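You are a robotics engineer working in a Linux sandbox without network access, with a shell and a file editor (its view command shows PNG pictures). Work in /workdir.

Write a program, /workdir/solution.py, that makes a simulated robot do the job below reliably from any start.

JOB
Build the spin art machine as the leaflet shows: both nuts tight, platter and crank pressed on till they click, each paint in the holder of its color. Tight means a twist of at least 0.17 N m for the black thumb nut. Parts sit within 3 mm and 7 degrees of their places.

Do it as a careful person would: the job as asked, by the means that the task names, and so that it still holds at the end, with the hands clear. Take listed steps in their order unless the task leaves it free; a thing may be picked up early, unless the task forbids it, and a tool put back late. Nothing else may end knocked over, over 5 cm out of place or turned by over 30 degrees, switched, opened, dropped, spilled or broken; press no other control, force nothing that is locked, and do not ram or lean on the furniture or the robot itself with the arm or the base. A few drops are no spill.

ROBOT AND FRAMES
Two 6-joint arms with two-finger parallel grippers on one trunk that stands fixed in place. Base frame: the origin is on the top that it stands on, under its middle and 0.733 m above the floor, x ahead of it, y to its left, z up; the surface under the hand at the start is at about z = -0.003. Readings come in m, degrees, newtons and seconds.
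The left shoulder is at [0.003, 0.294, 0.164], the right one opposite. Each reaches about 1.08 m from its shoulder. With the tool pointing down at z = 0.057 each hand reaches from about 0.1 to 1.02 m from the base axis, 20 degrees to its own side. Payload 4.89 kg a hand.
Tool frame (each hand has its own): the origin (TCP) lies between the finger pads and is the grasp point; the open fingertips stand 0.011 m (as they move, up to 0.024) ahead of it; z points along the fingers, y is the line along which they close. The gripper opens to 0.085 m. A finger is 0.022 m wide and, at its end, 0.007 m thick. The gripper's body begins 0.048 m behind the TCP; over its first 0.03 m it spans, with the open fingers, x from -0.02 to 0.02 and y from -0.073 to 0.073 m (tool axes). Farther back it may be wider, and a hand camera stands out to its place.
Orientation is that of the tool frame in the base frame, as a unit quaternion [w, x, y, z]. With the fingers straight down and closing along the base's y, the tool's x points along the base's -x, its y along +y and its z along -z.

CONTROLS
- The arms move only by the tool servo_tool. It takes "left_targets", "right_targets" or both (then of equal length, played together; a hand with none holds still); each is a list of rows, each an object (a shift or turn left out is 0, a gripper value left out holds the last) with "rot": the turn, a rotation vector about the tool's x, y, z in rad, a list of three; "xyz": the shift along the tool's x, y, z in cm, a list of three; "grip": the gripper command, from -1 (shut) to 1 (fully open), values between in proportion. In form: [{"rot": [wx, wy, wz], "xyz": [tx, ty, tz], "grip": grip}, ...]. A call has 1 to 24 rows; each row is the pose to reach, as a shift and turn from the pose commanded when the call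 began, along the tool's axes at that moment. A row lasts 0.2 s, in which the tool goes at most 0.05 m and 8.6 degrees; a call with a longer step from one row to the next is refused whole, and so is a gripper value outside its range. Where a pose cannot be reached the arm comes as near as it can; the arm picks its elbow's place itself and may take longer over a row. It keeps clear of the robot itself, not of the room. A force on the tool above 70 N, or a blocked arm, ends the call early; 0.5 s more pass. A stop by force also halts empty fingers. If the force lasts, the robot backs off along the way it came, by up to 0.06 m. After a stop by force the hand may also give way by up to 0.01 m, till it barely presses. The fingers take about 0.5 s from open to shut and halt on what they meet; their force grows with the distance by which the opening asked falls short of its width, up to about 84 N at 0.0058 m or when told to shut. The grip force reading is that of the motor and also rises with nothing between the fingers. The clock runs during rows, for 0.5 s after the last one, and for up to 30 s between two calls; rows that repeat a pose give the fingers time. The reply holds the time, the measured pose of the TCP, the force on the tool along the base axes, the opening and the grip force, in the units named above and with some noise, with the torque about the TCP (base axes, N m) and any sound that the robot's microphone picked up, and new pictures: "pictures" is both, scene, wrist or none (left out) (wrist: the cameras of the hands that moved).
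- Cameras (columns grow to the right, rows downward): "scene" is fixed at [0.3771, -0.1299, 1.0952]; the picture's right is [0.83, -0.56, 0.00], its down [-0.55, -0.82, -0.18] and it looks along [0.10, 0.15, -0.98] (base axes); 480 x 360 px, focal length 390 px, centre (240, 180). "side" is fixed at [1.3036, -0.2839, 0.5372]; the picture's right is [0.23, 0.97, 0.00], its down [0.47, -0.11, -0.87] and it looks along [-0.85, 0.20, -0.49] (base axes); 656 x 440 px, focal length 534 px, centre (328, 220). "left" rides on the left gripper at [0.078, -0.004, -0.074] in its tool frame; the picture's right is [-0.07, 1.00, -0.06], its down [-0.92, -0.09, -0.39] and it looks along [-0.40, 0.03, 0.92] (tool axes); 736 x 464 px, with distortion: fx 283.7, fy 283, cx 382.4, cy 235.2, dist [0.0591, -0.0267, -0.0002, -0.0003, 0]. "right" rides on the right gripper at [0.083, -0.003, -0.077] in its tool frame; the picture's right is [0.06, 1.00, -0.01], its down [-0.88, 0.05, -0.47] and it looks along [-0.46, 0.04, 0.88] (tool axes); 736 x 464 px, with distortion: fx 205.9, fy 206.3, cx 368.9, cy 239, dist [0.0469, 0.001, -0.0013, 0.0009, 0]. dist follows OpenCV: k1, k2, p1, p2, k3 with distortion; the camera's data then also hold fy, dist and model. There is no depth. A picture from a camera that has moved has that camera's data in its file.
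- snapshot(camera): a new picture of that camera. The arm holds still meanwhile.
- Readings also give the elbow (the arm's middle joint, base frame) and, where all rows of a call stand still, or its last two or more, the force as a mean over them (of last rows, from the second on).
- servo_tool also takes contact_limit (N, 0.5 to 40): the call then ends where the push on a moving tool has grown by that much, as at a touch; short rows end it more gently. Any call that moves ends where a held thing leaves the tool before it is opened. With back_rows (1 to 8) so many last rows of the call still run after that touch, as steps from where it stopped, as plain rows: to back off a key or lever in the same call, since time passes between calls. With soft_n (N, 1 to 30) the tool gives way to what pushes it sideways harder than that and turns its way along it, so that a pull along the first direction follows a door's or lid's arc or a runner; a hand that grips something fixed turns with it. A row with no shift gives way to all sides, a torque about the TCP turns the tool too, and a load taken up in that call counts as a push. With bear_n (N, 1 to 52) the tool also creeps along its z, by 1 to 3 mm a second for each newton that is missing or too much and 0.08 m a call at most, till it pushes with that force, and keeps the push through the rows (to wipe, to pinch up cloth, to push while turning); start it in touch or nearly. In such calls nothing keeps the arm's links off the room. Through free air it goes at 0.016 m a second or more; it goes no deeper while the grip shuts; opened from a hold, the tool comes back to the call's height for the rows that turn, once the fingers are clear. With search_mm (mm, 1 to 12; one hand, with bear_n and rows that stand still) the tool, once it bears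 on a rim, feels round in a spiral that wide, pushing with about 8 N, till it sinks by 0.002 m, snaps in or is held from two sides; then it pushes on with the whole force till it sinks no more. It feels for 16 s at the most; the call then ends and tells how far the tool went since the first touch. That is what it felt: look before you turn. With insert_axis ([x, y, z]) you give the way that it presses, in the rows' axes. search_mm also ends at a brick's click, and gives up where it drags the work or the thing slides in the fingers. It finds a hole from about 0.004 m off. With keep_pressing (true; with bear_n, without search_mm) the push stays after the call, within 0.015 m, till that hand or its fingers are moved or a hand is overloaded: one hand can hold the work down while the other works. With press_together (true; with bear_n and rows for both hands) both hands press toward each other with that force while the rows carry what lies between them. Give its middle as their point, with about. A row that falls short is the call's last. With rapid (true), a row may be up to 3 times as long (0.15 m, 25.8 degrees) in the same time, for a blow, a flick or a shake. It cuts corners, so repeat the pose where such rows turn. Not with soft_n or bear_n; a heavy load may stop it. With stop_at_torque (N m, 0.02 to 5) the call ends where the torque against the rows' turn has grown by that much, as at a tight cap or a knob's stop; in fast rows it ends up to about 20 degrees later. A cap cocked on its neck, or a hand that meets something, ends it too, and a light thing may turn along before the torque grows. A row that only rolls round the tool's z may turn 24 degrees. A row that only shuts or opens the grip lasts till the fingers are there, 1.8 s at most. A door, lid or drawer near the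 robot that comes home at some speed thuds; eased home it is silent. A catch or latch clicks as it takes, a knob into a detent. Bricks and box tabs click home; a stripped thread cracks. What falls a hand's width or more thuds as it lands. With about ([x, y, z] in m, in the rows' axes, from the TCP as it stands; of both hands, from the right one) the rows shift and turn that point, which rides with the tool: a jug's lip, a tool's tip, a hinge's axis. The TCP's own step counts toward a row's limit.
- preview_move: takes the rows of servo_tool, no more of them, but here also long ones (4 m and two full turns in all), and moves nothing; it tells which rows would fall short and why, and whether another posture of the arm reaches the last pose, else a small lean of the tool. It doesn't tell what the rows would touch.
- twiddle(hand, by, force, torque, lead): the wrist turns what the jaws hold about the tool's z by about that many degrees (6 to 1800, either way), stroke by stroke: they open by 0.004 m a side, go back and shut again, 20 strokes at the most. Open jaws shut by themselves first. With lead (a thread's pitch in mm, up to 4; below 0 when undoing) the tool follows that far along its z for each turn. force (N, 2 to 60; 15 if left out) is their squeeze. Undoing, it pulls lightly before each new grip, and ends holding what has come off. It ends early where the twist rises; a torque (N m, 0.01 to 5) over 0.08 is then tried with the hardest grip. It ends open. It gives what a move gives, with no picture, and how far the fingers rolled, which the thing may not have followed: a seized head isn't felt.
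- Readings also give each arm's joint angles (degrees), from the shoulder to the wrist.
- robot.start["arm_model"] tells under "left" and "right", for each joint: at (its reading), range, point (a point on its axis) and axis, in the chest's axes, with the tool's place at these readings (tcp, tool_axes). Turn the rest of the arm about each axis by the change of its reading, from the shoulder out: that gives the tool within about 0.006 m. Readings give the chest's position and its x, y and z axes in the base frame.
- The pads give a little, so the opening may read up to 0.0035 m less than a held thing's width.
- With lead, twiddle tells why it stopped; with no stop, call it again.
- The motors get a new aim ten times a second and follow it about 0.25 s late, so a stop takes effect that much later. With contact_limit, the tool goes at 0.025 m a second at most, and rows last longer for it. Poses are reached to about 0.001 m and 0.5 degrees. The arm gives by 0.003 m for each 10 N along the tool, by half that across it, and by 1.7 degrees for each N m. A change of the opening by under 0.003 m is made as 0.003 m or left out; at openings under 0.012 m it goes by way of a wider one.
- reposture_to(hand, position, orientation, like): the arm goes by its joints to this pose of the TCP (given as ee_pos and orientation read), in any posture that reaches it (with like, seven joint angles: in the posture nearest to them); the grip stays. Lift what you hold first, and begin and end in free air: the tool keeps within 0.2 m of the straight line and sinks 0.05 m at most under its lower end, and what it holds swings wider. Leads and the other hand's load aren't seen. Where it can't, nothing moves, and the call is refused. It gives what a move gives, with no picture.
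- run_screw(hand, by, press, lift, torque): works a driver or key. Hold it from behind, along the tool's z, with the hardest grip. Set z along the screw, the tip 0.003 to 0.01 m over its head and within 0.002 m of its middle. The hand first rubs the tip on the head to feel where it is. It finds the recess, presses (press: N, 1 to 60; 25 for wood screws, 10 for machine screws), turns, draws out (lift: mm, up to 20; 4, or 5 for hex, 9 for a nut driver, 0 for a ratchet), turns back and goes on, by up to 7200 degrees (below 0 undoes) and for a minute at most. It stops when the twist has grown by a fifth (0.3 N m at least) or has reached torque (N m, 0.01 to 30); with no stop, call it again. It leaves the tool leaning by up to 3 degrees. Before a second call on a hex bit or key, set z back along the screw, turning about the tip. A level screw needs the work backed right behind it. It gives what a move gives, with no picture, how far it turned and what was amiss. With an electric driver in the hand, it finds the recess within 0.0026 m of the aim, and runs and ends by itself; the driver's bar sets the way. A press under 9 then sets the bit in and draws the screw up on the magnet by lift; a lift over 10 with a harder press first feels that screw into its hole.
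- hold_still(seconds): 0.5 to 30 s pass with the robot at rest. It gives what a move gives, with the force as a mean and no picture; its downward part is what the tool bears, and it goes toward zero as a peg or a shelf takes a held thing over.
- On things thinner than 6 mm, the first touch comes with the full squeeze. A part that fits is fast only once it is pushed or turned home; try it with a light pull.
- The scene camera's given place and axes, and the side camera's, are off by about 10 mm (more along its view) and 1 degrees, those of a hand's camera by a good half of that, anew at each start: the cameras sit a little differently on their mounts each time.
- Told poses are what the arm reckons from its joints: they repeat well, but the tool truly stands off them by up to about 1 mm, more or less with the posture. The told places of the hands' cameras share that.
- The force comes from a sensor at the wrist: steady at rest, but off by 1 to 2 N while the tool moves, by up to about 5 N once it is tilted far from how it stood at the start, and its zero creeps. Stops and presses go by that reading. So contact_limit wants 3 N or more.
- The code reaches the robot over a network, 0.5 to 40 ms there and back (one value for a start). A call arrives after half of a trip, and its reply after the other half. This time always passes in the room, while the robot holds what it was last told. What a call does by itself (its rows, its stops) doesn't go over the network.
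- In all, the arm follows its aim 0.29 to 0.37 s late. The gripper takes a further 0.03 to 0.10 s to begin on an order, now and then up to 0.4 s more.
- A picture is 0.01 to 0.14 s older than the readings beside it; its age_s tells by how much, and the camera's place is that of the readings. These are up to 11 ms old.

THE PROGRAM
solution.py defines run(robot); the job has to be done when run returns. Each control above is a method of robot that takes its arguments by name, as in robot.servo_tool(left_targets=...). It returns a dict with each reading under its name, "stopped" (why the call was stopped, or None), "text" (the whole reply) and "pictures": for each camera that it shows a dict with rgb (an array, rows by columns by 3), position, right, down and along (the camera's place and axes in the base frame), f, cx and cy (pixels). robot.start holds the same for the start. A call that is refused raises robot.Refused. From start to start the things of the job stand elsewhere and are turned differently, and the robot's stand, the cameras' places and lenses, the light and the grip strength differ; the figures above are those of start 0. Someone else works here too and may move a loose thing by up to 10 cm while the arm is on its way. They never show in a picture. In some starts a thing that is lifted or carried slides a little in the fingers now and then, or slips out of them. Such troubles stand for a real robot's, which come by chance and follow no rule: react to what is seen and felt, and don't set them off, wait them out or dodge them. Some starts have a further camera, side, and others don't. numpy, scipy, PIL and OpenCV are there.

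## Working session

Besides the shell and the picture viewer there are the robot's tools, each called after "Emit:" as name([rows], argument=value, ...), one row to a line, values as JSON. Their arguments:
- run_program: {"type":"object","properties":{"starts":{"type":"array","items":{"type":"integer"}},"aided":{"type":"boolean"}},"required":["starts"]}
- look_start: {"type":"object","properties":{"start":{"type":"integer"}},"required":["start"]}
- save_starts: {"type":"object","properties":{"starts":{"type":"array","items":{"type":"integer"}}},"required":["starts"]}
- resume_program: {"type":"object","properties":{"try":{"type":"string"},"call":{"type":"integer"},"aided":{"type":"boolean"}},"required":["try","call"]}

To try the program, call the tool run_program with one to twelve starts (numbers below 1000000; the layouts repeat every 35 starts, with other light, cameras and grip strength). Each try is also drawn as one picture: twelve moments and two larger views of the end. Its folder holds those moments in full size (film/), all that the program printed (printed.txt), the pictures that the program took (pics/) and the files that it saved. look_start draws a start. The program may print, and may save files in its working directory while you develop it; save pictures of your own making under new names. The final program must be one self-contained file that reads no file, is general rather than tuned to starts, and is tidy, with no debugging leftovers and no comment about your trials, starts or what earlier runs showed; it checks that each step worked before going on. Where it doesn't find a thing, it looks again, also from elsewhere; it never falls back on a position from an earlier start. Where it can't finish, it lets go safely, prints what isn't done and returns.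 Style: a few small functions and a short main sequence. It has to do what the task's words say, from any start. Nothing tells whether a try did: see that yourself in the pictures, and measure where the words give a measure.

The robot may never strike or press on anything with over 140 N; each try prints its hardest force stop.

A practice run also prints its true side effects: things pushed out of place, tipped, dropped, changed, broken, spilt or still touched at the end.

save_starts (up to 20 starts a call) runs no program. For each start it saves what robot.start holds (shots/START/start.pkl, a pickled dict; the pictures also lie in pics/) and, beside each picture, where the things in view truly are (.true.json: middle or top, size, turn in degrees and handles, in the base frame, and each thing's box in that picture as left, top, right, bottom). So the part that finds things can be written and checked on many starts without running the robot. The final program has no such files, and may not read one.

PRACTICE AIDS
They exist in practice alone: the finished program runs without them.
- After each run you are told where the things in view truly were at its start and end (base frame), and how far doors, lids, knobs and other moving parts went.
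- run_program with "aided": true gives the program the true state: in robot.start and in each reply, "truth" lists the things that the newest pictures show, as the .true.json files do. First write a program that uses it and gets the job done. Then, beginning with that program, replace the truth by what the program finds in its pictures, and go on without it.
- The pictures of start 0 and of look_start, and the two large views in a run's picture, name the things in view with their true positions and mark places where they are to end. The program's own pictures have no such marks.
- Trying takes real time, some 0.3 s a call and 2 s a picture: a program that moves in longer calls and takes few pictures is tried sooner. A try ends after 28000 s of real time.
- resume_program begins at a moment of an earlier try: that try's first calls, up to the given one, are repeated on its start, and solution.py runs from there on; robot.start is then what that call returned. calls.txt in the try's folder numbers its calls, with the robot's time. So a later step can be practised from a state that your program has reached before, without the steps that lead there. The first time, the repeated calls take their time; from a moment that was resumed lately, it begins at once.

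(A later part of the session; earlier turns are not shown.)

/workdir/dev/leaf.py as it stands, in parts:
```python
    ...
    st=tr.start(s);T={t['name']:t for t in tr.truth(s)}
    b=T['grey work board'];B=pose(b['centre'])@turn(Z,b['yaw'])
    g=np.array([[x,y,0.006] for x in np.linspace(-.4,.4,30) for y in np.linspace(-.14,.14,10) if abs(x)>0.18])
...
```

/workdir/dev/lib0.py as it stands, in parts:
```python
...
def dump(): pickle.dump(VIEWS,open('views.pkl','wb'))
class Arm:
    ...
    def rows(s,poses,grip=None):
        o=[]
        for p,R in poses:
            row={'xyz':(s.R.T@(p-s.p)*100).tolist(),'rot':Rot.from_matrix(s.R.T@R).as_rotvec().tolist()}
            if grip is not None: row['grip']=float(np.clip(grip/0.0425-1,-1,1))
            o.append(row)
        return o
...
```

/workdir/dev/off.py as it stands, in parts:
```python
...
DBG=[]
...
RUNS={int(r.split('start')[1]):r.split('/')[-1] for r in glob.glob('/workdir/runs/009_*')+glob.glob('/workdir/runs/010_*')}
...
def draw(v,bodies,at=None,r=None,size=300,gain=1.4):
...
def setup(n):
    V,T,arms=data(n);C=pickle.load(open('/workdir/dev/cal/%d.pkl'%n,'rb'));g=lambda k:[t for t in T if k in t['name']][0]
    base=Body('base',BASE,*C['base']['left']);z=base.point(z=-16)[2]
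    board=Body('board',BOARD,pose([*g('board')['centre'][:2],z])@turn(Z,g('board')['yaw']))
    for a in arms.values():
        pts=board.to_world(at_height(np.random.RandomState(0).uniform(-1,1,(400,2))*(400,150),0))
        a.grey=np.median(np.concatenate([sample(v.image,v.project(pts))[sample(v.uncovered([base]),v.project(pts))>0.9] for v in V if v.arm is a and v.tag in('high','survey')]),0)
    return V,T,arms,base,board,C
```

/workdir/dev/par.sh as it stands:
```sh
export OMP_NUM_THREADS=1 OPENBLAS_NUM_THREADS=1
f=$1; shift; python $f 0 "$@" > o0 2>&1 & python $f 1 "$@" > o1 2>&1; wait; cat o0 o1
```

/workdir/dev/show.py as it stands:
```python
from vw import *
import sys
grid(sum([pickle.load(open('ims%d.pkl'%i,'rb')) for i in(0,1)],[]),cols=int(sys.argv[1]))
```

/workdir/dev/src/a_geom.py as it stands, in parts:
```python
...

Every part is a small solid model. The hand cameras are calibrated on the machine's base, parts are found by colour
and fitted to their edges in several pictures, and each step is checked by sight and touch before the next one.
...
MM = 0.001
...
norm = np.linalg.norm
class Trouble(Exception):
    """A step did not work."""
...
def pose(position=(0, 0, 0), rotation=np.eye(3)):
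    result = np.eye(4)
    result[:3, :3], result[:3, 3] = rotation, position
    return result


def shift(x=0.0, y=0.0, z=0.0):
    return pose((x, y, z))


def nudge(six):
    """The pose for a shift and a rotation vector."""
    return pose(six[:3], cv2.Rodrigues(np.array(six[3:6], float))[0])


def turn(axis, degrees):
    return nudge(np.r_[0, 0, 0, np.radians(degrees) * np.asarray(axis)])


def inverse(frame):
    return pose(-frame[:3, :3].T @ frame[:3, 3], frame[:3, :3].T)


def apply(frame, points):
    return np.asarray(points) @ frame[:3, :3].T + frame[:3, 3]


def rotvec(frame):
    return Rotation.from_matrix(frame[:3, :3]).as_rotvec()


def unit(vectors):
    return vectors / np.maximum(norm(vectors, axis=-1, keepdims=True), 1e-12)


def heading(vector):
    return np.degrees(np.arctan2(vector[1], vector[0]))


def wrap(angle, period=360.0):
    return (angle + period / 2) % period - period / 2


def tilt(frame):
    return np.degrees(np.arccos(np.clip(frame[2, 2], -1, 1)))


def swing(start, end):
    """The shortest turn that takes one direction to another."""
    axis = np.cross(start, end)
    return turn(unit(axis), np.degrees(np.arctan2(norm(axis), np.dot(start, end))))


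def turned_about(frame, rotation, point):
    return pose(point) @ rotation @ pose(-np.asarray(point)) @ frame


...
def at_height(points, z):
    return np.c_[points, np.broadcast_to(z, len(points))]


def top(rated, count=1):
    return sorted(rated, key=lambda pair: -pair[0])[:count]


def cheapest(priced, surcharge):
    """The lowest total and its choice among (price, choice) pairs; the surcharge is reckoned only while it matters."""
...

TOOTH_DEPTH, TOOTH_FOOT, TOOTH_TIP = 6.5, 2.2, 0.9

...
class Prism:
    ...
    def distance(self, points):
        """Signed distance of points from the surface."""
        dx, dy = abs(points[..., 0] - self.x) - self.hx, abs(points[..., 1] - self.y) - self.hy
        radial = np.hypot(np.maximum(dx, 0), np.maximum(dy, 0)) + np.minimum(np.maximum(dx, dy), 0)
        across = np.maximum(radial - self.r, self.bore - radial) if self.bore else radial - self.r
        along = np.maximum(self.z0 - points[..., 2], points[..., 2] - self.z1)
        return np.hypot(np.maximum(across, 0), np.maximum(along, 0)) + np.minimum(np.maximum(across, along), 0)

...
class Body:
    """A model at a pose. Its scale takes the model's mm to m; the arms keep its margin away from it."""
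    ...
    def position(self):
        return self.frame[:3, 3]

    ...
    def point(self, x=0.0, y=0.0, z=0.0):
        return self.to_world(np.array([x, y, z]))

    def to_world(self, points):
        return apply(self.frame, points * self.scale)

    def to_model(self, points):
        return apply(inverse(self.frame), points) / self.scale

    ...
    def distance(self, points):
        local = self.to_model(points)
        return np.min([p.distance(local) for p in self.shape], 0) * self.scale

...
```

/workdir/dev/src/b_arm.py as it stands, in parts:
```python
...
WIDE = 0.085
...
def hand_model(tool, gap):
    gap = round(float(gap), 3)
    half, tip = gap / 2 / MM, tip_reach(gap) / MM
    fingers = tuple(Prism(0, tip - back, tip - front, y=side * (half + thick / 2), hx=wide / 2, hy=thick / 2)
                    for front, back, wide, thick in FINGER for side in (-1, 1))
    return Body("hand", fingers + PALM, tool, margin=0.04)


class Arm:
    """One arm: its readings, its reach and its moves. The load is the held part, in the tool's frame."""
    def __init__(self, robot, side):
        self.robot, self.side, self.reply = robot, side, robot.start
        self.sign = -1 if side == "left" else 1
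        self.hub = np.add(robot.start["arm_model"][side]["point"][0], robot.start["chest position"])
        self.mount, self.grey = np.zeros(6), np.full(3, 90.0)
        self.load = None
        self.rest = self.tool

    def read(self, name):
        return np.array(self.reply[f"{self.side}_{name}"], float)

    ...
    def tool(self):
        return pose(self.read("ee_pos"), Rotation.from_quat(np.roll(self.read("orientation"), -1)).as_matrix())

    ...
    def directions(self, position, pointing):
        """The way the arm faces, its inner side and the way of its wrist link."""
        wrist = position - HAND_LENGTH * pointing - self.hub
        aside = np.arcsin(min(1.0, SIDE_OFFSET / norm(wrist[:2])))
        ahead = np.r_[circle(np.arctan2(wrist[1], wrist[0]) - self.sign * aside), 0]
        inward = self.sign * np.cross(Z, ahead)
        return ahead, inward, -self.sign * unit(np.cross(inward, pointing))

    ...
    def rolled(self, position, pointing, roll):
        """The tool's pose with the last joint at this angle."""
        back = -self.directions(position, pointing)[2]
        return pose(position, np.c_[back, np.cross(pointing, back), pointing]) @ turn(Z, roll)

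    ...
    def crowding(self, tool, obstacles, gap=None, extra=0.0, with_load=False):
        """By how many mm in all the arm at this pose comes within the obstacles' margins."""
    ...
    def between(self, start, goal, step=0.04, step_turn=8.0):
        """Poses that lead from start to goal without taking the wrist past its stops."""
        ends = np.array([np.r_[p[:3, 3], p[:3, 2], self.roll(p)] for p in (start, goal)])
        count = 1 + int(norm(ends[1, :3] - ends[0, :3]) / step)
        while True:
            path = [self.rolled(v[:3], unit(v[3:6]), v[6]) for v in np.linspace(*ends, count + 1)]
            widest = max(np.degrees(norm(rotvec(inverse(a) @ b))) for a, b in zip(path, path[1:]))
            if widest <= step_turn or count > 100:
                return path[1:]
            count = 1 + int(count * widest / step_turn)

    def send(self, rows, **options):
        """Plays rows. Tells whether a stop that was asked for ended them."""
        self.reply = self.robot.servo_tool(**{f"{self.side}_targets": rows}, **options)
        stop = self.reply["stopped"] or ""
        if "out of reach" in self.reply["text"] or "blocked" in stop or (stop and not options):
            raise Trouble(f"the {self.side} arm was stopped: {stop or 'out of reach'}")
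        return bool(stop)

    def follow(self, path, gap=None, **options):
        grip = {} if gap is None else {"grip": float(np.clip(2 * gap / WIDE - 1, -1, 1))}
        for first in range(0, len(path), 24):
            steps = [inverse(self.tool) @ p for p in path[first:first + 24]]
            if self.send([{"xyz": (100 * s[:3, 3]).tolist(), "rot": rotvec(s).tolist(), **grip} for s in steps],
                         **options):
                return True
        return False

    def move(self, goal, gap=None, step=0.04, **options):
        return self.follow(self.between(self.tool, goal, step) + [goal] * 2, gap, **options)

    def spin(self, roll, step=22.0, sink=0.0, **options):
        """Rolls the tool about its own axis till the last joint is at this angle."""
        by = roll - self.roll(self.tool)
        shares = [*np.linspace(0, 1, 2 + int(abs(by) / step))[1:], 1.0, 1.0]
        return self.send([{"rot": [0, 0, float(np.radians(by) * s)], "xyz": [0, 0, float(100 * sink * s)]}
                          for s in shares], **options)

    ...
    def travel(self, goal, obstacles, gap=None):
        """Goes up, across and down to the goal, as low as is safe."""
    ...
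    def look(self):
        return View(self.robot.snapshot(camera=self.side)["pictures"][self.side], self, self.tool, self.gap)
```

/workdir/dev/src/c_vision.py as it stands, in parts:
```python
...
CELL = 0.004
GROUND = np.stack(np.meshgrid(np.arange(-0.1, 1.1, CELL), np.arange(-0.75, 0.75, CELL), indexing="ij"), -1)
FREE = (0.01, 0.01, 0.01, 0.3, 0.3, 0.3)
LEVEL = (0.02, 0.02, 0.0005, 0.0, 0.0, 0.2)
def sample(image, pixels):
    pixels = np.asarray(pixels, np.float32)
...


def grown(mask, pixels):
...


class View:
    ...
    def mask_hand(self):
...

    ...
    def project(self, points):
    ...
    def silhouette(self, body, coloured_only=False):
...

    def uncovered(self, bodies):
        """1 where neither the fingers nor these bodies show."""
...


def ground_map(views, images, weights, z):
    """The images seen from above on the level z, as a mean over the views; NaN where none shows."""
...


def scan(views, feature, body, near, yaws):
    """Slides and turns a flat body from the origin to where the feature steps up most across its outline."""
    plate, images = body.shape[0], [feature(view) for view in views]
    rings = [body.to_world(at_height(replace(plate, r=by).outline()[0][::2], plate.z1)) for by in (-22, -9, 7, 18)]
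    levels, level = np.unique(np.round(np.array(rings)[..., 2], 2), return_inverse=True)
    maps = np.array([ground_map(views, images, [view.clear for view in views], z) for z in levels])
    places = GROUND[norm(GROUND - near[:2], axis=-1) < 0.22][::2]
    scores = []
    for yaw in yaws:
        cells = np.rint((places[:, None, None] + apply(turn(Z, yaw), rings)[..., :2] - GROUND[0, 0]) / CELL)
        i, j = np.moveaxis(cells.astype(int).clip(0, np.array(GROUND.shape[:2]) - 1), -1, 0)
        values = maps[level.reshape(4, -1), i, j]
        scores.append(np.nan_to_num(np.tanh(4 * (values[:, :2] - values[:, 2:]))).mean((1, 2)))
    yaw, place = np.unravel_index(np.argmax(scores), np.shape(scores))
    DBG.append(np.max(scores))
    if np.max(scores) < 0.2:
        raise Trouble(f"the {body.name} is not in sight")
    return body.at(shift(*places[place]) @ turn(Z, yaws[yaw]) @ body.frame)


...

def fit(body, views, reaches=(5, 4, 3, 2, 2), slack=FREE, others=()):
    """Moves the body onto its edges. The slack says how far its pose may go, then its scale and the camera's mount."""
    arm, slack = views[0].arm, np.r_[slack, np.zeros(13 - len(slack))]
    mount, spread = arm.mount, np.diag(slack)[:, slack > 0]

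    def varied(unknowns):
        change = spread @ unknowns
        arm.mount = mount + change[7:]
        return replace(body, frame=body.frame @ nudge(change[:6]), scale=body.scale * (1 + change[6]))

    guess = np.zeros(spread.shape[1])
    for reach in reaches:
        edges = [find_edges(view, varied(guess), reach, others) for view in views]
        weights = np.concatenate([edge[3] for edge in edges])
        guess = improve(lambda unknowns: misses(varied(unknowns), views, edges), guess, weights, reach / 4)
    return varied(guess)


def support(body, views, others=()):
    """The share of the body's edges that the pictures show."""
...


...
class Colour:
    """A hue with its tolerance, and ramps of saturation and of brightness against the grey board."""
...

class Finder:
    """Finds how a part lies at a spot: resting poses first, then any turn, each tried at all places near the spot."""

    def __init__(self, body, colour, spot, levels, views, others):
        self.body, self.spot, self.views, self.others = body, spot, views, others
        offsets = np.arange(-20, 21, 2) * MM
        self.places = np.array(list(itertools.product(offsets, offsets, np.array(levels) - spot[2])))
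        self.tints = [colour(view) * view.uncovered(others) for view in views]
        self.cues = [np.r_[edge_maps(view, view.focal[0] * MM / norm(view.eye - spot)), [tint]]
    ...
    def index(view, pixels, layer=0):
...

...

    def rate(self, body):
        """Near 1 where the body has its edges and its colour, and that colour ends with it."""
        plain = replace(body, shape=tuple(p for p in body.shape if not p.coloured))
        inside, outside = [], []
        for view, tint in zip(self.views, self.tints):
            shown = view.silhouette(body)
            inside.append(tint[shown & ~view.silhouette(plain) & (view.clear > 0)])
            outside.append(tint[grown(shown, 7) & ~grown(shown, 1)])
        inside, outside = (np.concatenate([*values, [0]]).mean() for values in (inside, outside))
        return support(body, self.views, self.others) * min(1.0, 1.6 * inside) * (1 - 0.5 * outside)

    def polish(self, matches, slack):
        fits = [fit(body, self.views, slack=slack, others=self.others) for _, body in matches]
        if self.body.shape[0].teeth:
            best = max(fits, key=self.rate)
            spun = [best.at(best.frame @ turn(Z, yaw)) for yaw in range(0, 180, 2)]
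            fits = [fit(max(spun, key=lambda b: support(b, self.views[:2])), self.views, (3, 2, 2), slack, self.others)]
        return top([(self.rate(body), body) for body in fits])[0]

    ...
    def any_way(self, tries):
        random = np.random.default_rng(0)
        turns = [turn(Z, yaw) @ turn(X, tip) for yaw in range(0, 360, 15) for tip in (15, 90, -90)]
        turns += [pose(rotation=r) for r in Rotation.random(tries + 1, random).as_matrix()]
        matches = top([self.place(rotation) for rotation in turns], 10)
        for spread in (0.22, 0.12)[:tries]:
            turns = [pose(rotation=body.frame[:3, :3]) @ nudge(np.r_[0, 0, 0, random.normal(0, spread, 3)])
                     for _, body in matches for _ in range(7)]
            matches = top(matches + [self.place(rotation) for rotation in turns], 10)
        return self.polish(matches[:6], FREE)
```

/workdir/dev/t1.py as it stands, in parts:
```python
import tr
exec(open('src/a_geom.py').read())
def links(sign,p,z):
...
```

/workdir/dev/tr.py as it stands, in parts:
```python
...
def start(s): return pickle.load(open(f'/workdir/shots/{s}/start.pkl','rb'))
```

```bash
cd /workdir/dev; python - <<'E'
p='src/a_geom.py';s=open(p).read()
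s=s.replace("6.5, 2.2, 0.9","6.3, 2.7, 1.4")
s=s.replace('''def swing(start, end):''','''def angle_between(one, other):
    return np.degrees(norm(rotvec(inverse(one) @ other)))


def swing(start, end):''')
open(p,'w').write(s)

p='src/b_arm.py';s=open(p).read()
s=s.replace("max(np.degrees(norm(rotvec(inverse(a) @ b))) for a, b in zip(path, path[1:]))","max(map(angle_between, path, path[1:]))")
s=s.replace("        self.load = None\n        self.rest = self.tool\n","        self.load, self.rest, self.clicks = None, self.tool, 0\n")
a=s.index("    def send(");b=s.index("    def follow(")
s=s[:a]+'''    def send(self, rows, **options):
        """Plays rows. Tells whether a stop that was asked for ended them."""
        self.reply = self.robot.servo_tool(**{f"{self.side}_targets": rows}, **options)
        self.clicks += any(sound in str(self.reply.get("heard")) for sound in ("snap", "click"))
        stop = self.reply["stopped"] or ""
        if "out of reach" in self.reply["text"] or "blocked" in stop or "left the" in stop or (stop and not options):
            raise Trouble(f"the {self.side} arm was stopped: {stop or 'out of reach'}")
        return bool(stop)

'''+s[b:]
open(p,'w').write(s)

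p='src/c_vision.py';s=open(p).read()
s=s.replace("    DBG.append(np.max(scores))\n","")
s=s.replace("slack=FREE, others=()):","slack=FREE, others=(), about=None):")
s=s.replace('''    mount, spread = arm.mount, np.diag(slack)[:, slack > 0]
''','''    mount, spread, about = arm.mount, np.diag(slack)[:, slack > 0], body.frame if about is None else about
''').replace("return replace(body, frame=body.frame @ nudge(change[:6]), scale=body.scale * (1 + change[6]))",'''frame = about @ nudge(change[:6]) @ inverse(about) @ body.frame
        return replace(body, frame=frame, scale=body.scale * (1 + change[6]))''')
a=s.index("    def rate(self");b=s.index("    def polish")
s=s[:a]+'''    def rate(self, body):
        return rating(body, self.views, self.tints, self.others)

'''+s[b:]
s=s.replace('''class Finder:''','''def rating(body, views, tints, others):
    """Near 1 where the body has its edges and its colour, and that colour ends with it."""
    plain = replace(body, shape=tuple(p for p in body.shape if not p.coloured))
    inside, outside = [], []
    for view, tint in zip(views, tints):
        shown = view.silhouette(body)
        inside.append(tint[shown & ~view.silhouette(plain) & (view.clear > 0)])
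        outside.append(tint[grown(shown, 7) & ~grown(shown, 1) & (view.clear > 0)])
    inside, outside = (np.concatenate([*values, [0]]).mean() for values in (inside, outside))
    return support(body, views, others) * min(1.0, 1.6 * inside) * (1 - 0.5 * outside)


def patches(views, tints, weights, z, size, allowed):
    """Where the colour stands out from its surroundings, the clearest place first."""
    seen = np.nan_to_num(ground_map(views, tints, weights, z))
    contrast = cv2.GaussianBlur(seen, (0, 0), 0.25 * size / CELL) - cv2.GaussianBlur(seen, (0, 0), 0.6 * size / CELL)
    peaks = (contrast >= cv2.dilate(contrast, np.ones((9, 9)))) & (contrast > 0.03) & allowed
    return at_height(GROUND[peaks][np.argsort(-contrast[peaks])], z)


class Finder:''')
s=s.replace("for tip in (15, 90, -90)]","for tip in (15, 90, -90, 120, -120, 180)[:3 + tries]]")
s+='''
    def best(self, tries):
        upright = self.upright()
        if upright[0] > 0.6:
            return upright
        other = self.any_way(tries)
        log('   up %.2f any %.2f t%.0f' % (upright[0], other[0], tilt(other[1].frame)))  #D
        return upright if upright[0] + 0.25 * max(0, upright[0] - 0.2) > other[0] else other
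'''
open(p,'w').write(s)
E
cat > src/d_parts.py <<'E'
# ---------------------------------------------------------------- the kit and the workplace, in mm

P = Prism
PIN_X, POST_X, HOLDER_X, HOLDER_Y, PLATE, BRIDGE_TOP = 54.8, 137.6, (-100.3, -55.2, -10.0), -72.2, 15.7, 42.0
BASE = (P(2, -PLATE, 0, y=-20, hx=155.5, hy=71.7),
        *[P(11.9, 0, 0, x=x) for x in (-PIN_X, 0, PIN_X)],
        *[P(3, 0, height, x=x) for x, height in ((-PIN_X, 25), (0, 39), (PIN_X, 25))],
        *[P(16, 0, 14, x=x, y=HOLDER_Y, bore=12.3) for x in HOLDER_X],
        *[P(r, z0, z1, x=x) for x in (-POST_X, POST_X) for r, z0, z1 in ((10, 0, 32), (3, 32, 55))])
BRIDGE = (P(0.5, 0, 10, hx=152, hy=18.7), *[P(9.1, 10, 10, x=x) for x in (-PIN_X, PIN_X)],
          *[P(2.9, 10, 10, x=x) for x in (-POST_X, 0, POST_X)])
PURPLE = P(17.8, 0, 9, teeth=10), P(8.8, 9, 51.5), P(3.2, 51.5, 60, coloured=False)
GREEN = P(42, 0, 8.3, teeth=26), P(18, 8.3, 18.4, teeth=10), P(8, 18.4, 30.5, bore=2.9)
ORANGE = P(42, 9.5, 17.7, teeth=26), P(11, 0, 9.5), P(8.7, 17.7, 51.5), P(3.2, 51.5, 60, coloured=False)
GUARD = P(52.2, 0, 28.8, bore=48.6), P(48.8, 0, 2.3, bore=9.6)
PLATTER = P(39.4, 0, 4.2), P(7.6, 4.2, 25.3)
DROPPER = P(11.9, 0, 38.4), P(7.3, 42.5, 50.4, coloured=False), P(2.1, 50.4, 60, coloured=False)
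NUT = P(12.3, 4.8, 15.6, bore=2.9), P(7.7, 0, 4.8, bore=3.1)
CRANK = P(8.8, 0, 13.3), P(7.6, 0, 33.3, x=33), P(0.3, 0, 7.8, x=16.5, hx=16.5, hy=5.5)

BOARD = (P(0, -12, 0, hx=430, hy=170),)
MAT = (P(0, -1, 0, hx=425, hy=165),)
TABLE = (P(0, -300, -12, hx=3000, hy=3000),)
LEAFLET = (P(0, -2, 0, y=150, hx=210, hy=150),)
LEAFLET_LEAN = shift(y=-0.094) @ turn(X, 62)
LEAFLET_PROP = (P(0, 0, 200, y=30, hx=175, hy=30),)
TRUNK = P(40, 0, 1200), P(60, 0, 110)


@dataclass(frozen=True)
class Grip:
    """A place for the fingers: their lowest point, the width between them and the step between closing directions."""
    z: float
    width: float
    x: float = 0.0
    aside: float = 0.0
    step: int = 15


@dataclass(frozen=True)
class Part:
    """A part and its seat on the base. It first meets its pin at the height entry, and fits at these turns."""
    shape: tuple
    colour: Colour
    grips: tuple
    seat: tuple
    entry: float
    turns: range = range(0, 360, 15)
    stands_off: float = 0.0
    soft: bool = False


RED, BLACK = Colour(0, 18, (0.4, 0.65)), Colour(0, 360, (0.5, 0.3), (0.85, 0.5))
YELLOW, BLUE = Colour(45, 16, (0.55, 0.8), (0.4, 0.8)), Colour(226, 22, (0.3, 0.55))
PARTS = {
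    "bridge": Part(BRIDGE, Colour(22, 16, (0.25, 0.5)), (Grip(2, 38.4, step=180),), (0, 0, 32), 60, range(0, 360, 180)),
    "splash guard": Part(GUARD, Colour(191, 24, (0.35, 0.6)), (Grip(10, 4, aside=50.2),), (PIN_X, 0, BRIDGE_TOP), 60),
    "green gear": Part(GREEN, Colour(135, 36, (0.2, 0.4)), (Grip(20, 16),), (0, 0, 0), 40),
    "purple gear": Part(PURPLE, Colour(268, 28, (0.25, 0.45)), (Grip(28, 17.6),), (PIN_X, 0, 0), 27),
    "platter": Part(PLATTER, Colour(0, 360, (0.24, 0.13), (1.35, 1.7)), (Grip(6, 15.4),), (PIN_X, 0, 52), 60,
                    stands_off=1.5),
    "crank": Part(CRANK, RED, (Grip(2.5, 17.6, step=180), Grip(10, 15.4, x=33), Grip(15, 15.4, x=33)),
                  (-PIN_X, 0, 52), 60, range(1), stands_off=1.5),
    "orange gear": Part(ORANGE, Colour(27, 14, (0.3, 0.8), (0.5, 1.0)), (Grip(28, 17.6),), (-PIN_X, 0, 0), 27),
    **{f"{name} paint": Part(DROPPER, colour, (Grip(18, 23.8),), (x, HOLDER_Y, 0), 15, soft=True)
       for name, colour, x in zip(("red", "yellow", "blue"), (RED, YELLOW, BLUE), HOLDER_X)},
    **{f"{name} nut": Part(NUT, BLACK, (Grip(4, 24.8),), (x, 0, BRIDGE_TOP), 55, stands_off=7)
       for name, x in (("first", -POST_X), ("second", POST_X))},
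}
E
cat > src/e_bench.py <<'E'
# ---------------------------------------------------------------- the bench

CALIBRATING = (0.02, 0.02, 0.01, 0.002, 0.002, 0.1, 0.04, 0.008, 0.008, 0.012, 0.015, 0.015, 0.015)
LEANS = [-Z] + [-(turn(Z, way) @ turn(Y, by))[:3, 2] for by in (14, 27, 40) for way in range(0, 360, 30)]
ALL_ROUND = -135, -45, 45, 135
SURE, LIKELY = 0.5, 0.36


def coolness(view):
    return np.log((view.image[..., 2] + 8) / (view.image[..., 0] + 8))


def paleness(view):
    return np.log(view.image[..., 1] + 8) - coolness(view) / 2


def levelled(body):
    return body.at(pose(body.position) @ turn(Z, heading(body.frame[:3, 0])))


def fit_base(base, far, near, slack):
    """Fits the plate's outline, then tells its ends apart by what stands on it."""
    plate = replace(base, shape=BASE[:1])
    for views in far or near, far + near:
        plate = fit(plate, views, (12, 10, 8, 6, 4, 3), slack)
    ways = [replace(plate, shape=BASE[1:], frame=turned_about(plate.frame, turn(Z, by), plate.middle))
            for by in (0, 180)]
    base = replace(max(ways, key=lambda way: support(way, near)), shape=BASE)
    return levelled(fit(base, far + near, (6, 5, 4, 3, 2, 2), slack))


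class Bench:
    """The arms and all that is known of the workplace. Fitted parts are kept in the base's frame."""

    def __init__(self, robot):
        self.arms = [Arm(robot, side) for side in ("left", "right")]
        self.base = Body("base", BASE, shift(z=0.022), 0.96 * MM, 0.0015)
        self.board = Body("work board", BOARD, shift(z=0.008), margin=0.0015)
        self.leaflet = Body("leaflet", LEAFLET, LEAFLET_LEAN, margin=0.018)
        self.loose, self.fitted, self.false_leads = {}, {}, []
        self.random = np.random.default_rng(0)

    def machine(self):
        return [self.base] + [body.at(self.base.frame @ body.frame) for body in self.fitted.values()]

    def things(self, but=None):
        return self.machine() + [self.leaflet] + [body for body in self.loose.values() if body.name != but]

    def obstacles(self, arm):
        prop = Body("leaflet's prop", LEAFLET_PROP, self.leaflet.frame @ inverse(LEAFLET_LEAN), margin=0.01)
        room = [self.board, replace(self.board, shape=TABLE), prop, Body("trunk", TRUNK, margin=0.02)]
        return room + self.things() + [hand_model(other.rest, WIDE) for other in self.arms if other is not arm]

    def park(self, arm):
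        if norm(arm.tool[:3, 3] - arm.rest[:3, 3]) > 0.02:
            arm.travel(arm.rest, self.obstacles(arm))

    def go(self, arm, goal, gap=None):
        for other in self.arms:
            if other is not arm:
                self.park(other)
        arm.travel(goal, self.obstacles(arm), gap)

    def inspect(self, point, distance, arms=None, rolls=(-110, 0, 110), pointing=-Z):
        """Pictures of a point from all round, by whichever free arm gets there best."""
        choices = [(10 * norm(point[:2] - arm.hub[:2]) + 10 * norm(lean - pointing), (arm, lean))
                   for arm in arms or self.arms for lean in LEANS]
        c, (arm, lean) = cheapest(choices, lambda choice: max(choice[0].crowding(
            choice[0].rolled(point - distance * choice[1], choice[1], roll), self.obstacles(choice[0]), WIDE, 0.01)
            for roll in np.linspace(rolls[0], rolls[-1], 5)))
        log('inspect', point.round(3), arm.side, 'cost %.0f' % c, lean.round(2))  #D
        rolls, views = sorted(rolls, reverse=bool(arm.roll(arm.tool) > 0)), []
        self.go(arm, arm.rolled(point - distance * lean, lean, np.clip(arm.roll(arm.tool), min(rolls), max(rolls))),
                None if arm.load else WIDE)
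        for roll in rolls:
            arm.spin(roll)
            views.append(arm.look())
        return views

    def look_from_above(self):
        """First pictures, from above anything that may stand on the table."""
        views = []
        for arm in sorted(self.arms, key=lambda a: -a.sign * a.tool[1, 3]):
            arm.move(shift(z=0.42 - arm.tool[2, 3]) @ arm.tool, WIDE)
            arm.move(arm.rolled(np.array([0.36, -arm.sign * 0.18, 0.42]) + self.random.normal(0, 0.005, 3), -Z, 0))
        for arm, roll in itertools.product(self.arms, ALL_ROUND):
            arm.spin(roll + self.random.uniform(-15, 15))
            views.append(arm.look())
        return views

    def find_leaflet(self, views):
        behind = -self.base.frame[:3, 1] * np.sign(self.base.frame[:3, 1] @ self.base.position)
        self.leaflet = scan(views, coolness, self.leaflet.at(shift(z=self.base.position[2] - 0.027) @ LEAFLET_LEAN),
                            self.base.position + 0.27 * behind, heading(behind) - 90 + np.arange(-30, 31, 2))
        for arm in self.arms:
            rests = [(-out / 5, arm.rolled(arm.hub + apply(turn(Z, -arm.sign * out), (0.27, arm.sign * 0.134, 0.39)),
                                           -Z, 0)) for out in range(-25, 26, 5)]
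            arm.rest = cheapest(rests, lambda rest: 5 * arm.crowding(rest, self.obstacles(arm)))[1]

    def calibrate(self, arm, far):
        """Finds the camera's true mount, and the base's pose and size, from shifted and tilted views of the base."""
        out = unit((self.base.position - arm.hub) * (1, 1, 0))
        near = [view for x in (-80, 80) for view in self.inspect(self.base.point(x, -20), 0.17, [arm])]
        for way in -75, 75:
            near += self.inspect(self.base.point(y=-20), 0.16, [arm], (-55, 55), apply(turn(Z, way), 0.5 * out) - Z)
        base = fit_base(self.base, [view for view in far if view.arm is arm], near, CALIBRATING)
        log('calibrated', arm.side, (arm.mount * 1e3).round(), base.point(y=-20).round(4), '%.4f' % (base.scale * 1e3), '%.2f' % support(base, near))  #D
        if support(base, near) < LIKELY:
            arm.mount = np.zeros(6)
            raise Trouble(f"the {arm.side} camera does not make out the base")
        self.base = base
        return near

    def find_board(self, views):
        level = shift(z=self.base.point(z=-PLATE)[2])
        mat = scan(views, coolness, replace(self.board, shape=MAT, frame=level), self.base.position, range(0, 180, 2))
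        mat = fit(mat, views, (8, 6, 4, 2), (0.02, 0.02, 0, 0, 0, 0.1), self.things())
        self.board = replace(mat, shape=BOARD)
        points = mat.to_world(self.random.uniform(-1, 1, (400, 3)) * (400, 150, 0))
        for arm in self.arms:
            pixels = [(view, view.project(points)) for view in views if view.arm is arm]
            arm.grey = np.median(np.concatenate([sample(view.image, at)[sample(view.uncovered(self.things()), at) > 0.9]
                                                 for view, at in pixels]), 0)

    def look_over_ends(self, middle):
        ends = sorted((middle + along * self.base.frame[:3, 0] for along in (-0.3, 0.3)), key=lambda end: end[1])
        return [view for arm, end in zip(self.arms[::-1], ends) for view in self.inspect(end, 0.3, [arm], ALL_ROUND)]

    def get_to_know(self):
        """Finds the base, the leaflet, the board and the parts, and calibrates both cameras."""
        views = self.look_from_above()
        self.base = scan(views, paleness, self.base.at(shift(z=self.base.position[2])), 0.5 * X, range(0, 180, 2))
        self.find_leaflet(views)
        views += [view for arm in self.arms for view in self.calibrate(arm, views)]
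        views += self.look_over_ends(self.base.point(y=-20) + 0.04 * unit(self.base.position))
        for view in views:
            view.mask_hand()
        self.find_leaflet(views)
        self.find_board(views)
        log('board', self.board.position.round(4), heading(self.board.frame[:3, 0]).round(1), 'leaflet', (self.leaflet.frame @ inverse(LEAFLET_LEAN))[:2, 3].round(3), heading(self.leaflet.frame[:3, 0]).round())  #D
        self.take_stock(views)

    def take_stock(self, views):
        """Notes where each loose part lies; each nut is named for the post that it is nearer to."""
        self.loose = {}
        for name in PARTS:
            if name not in self.fitted:
                self.seek(name, views, self.board.position, 0.6, 0)
        nuts = [name for name in self.loose if "nut" in name]
        for name, nut in zip(nuts, sorted((self.loose[n] for n in nuts), key=lambda n: self.base.to_model(n.middle)[0])):
            self.loose[name] = replace(nut, name=name)

    def seek(self, name, views, near, radius, tries):
        """Looks for a part in the pictures and notes the best find. Tells how sure it is."""
        part, others, best = PARTS[name], self.things(but=name), (0.0, None)
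        body, level = Body(name, part.shape, scale=self.base.scale), self.board.position[2]
        allowed = (norm(GROUND - near[:2], axis=-1) < radius)
        allowed &= self.board.distance(np.dstack([GROUND, np.full(allowed.shape, level)])) < 0.2
        for lead in [spot for whose, spot in self.false_leads if whose == name and not tries]:
            allowed &= norm(GROUND - lead[:2], axis=-1) > 0.02
        covers = [replace(b, shape=BASE[1:]) if b is self.base else b for b in others]
        tints, weights = [part.colour(view) for view in views], [view.uncovered(covers) for view in views]
        size = min(0.09, np.ptp(body.points(), axis=0).mean())
        for spot in patches(views, tints, weights, level + 0.01, size, allowed)[:4]:
            seeing = [view for view, weight in zip(views, weights) if sample(weight, view.project([spot])) > 0.9]
            seeing = sorted(seeing, key=lambda view: norm((view.eye - spot) * (1, 1, 0.5)))[:3] or views[:3]
            best = top([best, self.recognise(body, spot, seeing, covers, tries)])[0]
            log('  seek', name, spot[:2].round(3), '%.2f' % best[0], best[1] and (best[1].middle.round(4), round(tilt(best[1].frame))))  #D
            if best[0] > SURE:
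                break
        if best[0] > (LIKELY if tries else 0.15):
            self.loose[name] = best[1]
        return best[0]

    def recognise(self, body, spot, views, others, tries):
        colour, level = PARTS[body.name].colour, self.board.position[2]
        others = [other for other in others if other.distance(spot) < 0.15]
        if body.shape is BRIDGE:
            body = fit(scan(views, colour, body.at(shift(z=level)), spot, range(0, 180, 3), 0), views,
                       (10, 8, 6, 4, 3, 2), others=others)
            body = fit(levelled(body), views, (2, 2), LEVEL, others) if tilt(body.frame) < 2 else body
            return rating(body, views, [colour(view) for view in views], others), body
        heights = np.arange(0, 0.08, 0.005) if self.base.distance(spot) < 0.005 else np.array([-0.012, -0.006, 0])
        return Finder(body, colour, spot, level + heights, views, others).best(tries)

    def locate(self, name):
        """Looks closely where the part was last seen, and over the whole table if it is not there."""
        for attempt in range(6):
            if name not in self.loose:
                middle = self.board.point(*self.random.uniform(-50, 50, 2))
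                self.take_stock(self.inspect(middle, 0.3, None, ALL_ROUND) + self.look_over_ends(middle))
            if name not in self.loose:
                self.false_leads = []
                continue
            last = self.loose[name]
            spot = np.r_[last.middle[:2], max(last.points()[:, 2].min(), self.board.position[2])]
            views = self.inspect(spot, 0.085 + 0.5 * np.ptp(last.points(), axis=0).max() + 0.01 * attempt)
            del self.loose[name]
            self.seek(name, views, spot, 0.15, 150 * (1 + attempt))
            if name not in self.loose:
                self.false_leads.append((name, spot))
            elif norm(self.loose[name].middle[:2] - spot[:2]) < 0.03:
                return self.loose[name]
        raise Trouble(f"the {name} is not to be found")

    def track_base(self, arm, view):
        """Follows the base, which slides easily, in a close picture; looks for it anew if it has gone far."""
        held = [arm.held] if arm.load else []
        base = fit(self.base, [view], (8, 5, 3, 2, 2), LEVEL, self.machine()[1:] + held)
        log('  base moved', ((base.position - self.base.position) / MM).round(1), '%.2f deg sup %.2f' % (angle_between(base.frame, self.base.frame), support(base, [view], self.machine()[1:] + held)))  #D
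        if support(base, [view], self.machine()[1:] + held) > LIKELY:
            self.base = base
            return True
        self.refind_base(arm)
        return False

    def refind_base(self, arm):
        views = self.inspect(self.base.point(y=-20), 0.28, [arm], ALL_ROUND)
        base = scan(views, paleness, self.base.at(shift(z=self.base.position[2])), self.base.position, range(0, 180, 2))
        self.base = fit_base(base, [], views, LEVEL)
E
sed -i 's/def scan(views, feature, body, near, yaws):/def scan(views, feature, body, near, yaws, least=0.2):/; s/if np.max(scores) < 0.2:/if np.max(scores) < least:/' src/c_vision.py
sed -i 's/^DBG=\[\]/DBG=[];log=lambda *a:DBG.append(" ".join(map(str,a)))/; s/base.point(z=-16)/base.point(z=-15.7)/' off.py
cat > t6.py <<'E'
exec(open('off.py').read())
ims=[];close=len(sys.argv)>2 and sys.argv[2]=='close'
for n in (sorted(RUNS) if len(sys.argv)<4 else eval(sys.argv[3]))[int(sys.argv[1])::2]:
    V,T,arms,base,board,C=setup(n);g=lambda k:[t for t in T if k in t['name']][0]
    class R: start=tr.start(n)
    B=Bench(R);B.arms=list(arms.values());B.base=levelled(base);S=[v for v in V if v.tag in('high','cal','survey')]
    t0=time.time();B.find_leaflet(S);B.find_board(S);t1=time.time();DBG.clear()
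    e=lambda p,F,k:'%s %s %.1f'%(k,((p[:2]-g(k)['centre'][:2])*1e3).round(),wrap(heading(F[:3,0])-g(k)['yaw'],180))
    rates={};seek=B.seek
    def sk(name,*a): rates[name]=seek(name,*a)
    B.seek=sk;B.take_stock(S);o=[]
    for name in PARTS:
        ts=[t for t in T if (name if 'nut' not in name else 'nut') in t['name']];b=B.loose.get(name)
        if b is None: o.append(name+' MISSING');continue
        t=min(ts,key=lambda t:norm(b.middle[:2]-t['centre'][:2]));d=norm(b.middle[:2]-t['centre'][:2])/MM
        if d>8 or abs(tilt(b.frame)-t['tilt'])>20 or rates[name]<.3: o.append('%s %.2f d%.0f t%.0f/%d'%(name,rates[name],d,tilt(b.frame),t['tilt']))
        vs=[v for v in V if v.tag==t['name']+' %.3f %.3f'%tuple(t['centre'][:2])]
        if close and vs:
            del B.loose[name];sk(name,vs,np.array(t['centre']),.15,150);b=B.loose.get(name)
            if b is None: o.append('CLOSE %s MISSING %.2f'%(name,rates[name]));continue
            d=norm(b.middle[:2]-t['centre'][:2])/MM
            if d>(2 if name!='crank' and t['tilt']<2 else 8) or abs(tilt(b.frame)-t['tilt'])>3 or rates[name]<.45:
                o.append('CLOSE %s %.2f d%.0f t%.0f/%d'%(name,rates[name],d,tilt(b.frame),t['tilt']));ims+=[draw(v,[b],t['centre'],0.022 if 'nut' in name else 0.05,150,1.6) for v in vs]
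    print(n,e(B.board.position,B.board.frame,'board'),e((B.leaflet.frame@inverse(LEAFLET_LEAN))[:3,3],B.leaflet.frame,'leaflet'),'%.0f+%.0fs'%(t1-t0,time.time()-t1),' | '.join(o),flush=True)
pickle.dump(ims,open('ims%s.pkl'%sys.argv[1],'wb'))
E
time sh par.sh t6.py close; python show.py 9
```

```text
1 board [-2.  2.] -0.9 leaflet [6. 5.] 2.6 12+58s second nut 0.31 d227 t87/0
3 board [1. 3.] 0.2 leaflet [4. 3.] 1.2 9+40s purple gear 0.41 d12 t91/101 | CLOSE purple gear 0.37 d9 t104/101
9 board [2. 0.] 0.3 leaflet [ 1. -2.] -0.7 9+44s CLOSE crank 0.48 d9 t83/92 | CLOSE first nut 0.49 d130 t132/90
12 board [1. 1.] -0.1 leaflet [ 2. -2.] -2.0 9+41s crank 0.78 d9 t92/90 | CLOSE crank 0.71 d8 t89/90 | second nut 0.48 d4 t0/90
19 board [-2.  3.] -0.4 leaflet [-3.  7.] 0.7 8+50s second nut 0.33 d363 t81/90 | CLOSE second nut MISSING 0.32
23 board [0. 0.] -0.3 leaflet [3. 0.] 0.0 9+45s crank 0.60 d9 t89/90 | CLOSE crank 0.68 d9 t91/90 | first nut 0.72 d141 t78/0
30 board [2. 0.] -0.3 leaflet [9. 4.] -1.4 8+44s second nut 0.46 d4 t21/90
32 board [0. 2.] -0.0 leaflet [6. 5.] 0.1 9+43s CLOSE second nut 0.51 d72 t87/90
2 board [ 1. -0.] -0.1 leaflet [-3.  2.] -0.1 11+40s CLOSE platter 0.83 d4 t163/18
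8 board [1. 2.] -0.3 leaflet [-1. -4.] -0.4 9+54s first nut 0.62 d93 t80/0 | CLOSE first nut MISSING 0.26
10 board [1. 1.] 0.2 leaflet [7. 1.] -0.6 9+42s crank 0.50 d3 t97/119
13 board [1. 1.] 0.4 leaflet [4. 5.] 0.5 9+43s 
21 board [2. 1.] 0.2 leaflet [2. 1.] 1.3 9+44s 
28 board [-2.  3.] -0.5 leaflet [ 2. -4.] -2.1 8+42s 
31 board [ 1. -0.] 0.1 leaflet [5. 0.] 1.2 9+48s second nut 0.46 d1 t12/46 | CLOSE second nut 0.54 d1 t51/46
34 board [ 1. -2.] 0.1 leaflet [1. 1.] 1.1 9+55s CLOSE orange gear 0.40 d1 t0/5 | CLOSE second nut 0.72 d1 t35/31
real	7m25.484s
user	14m16.378s
sys	0m11.815s
```

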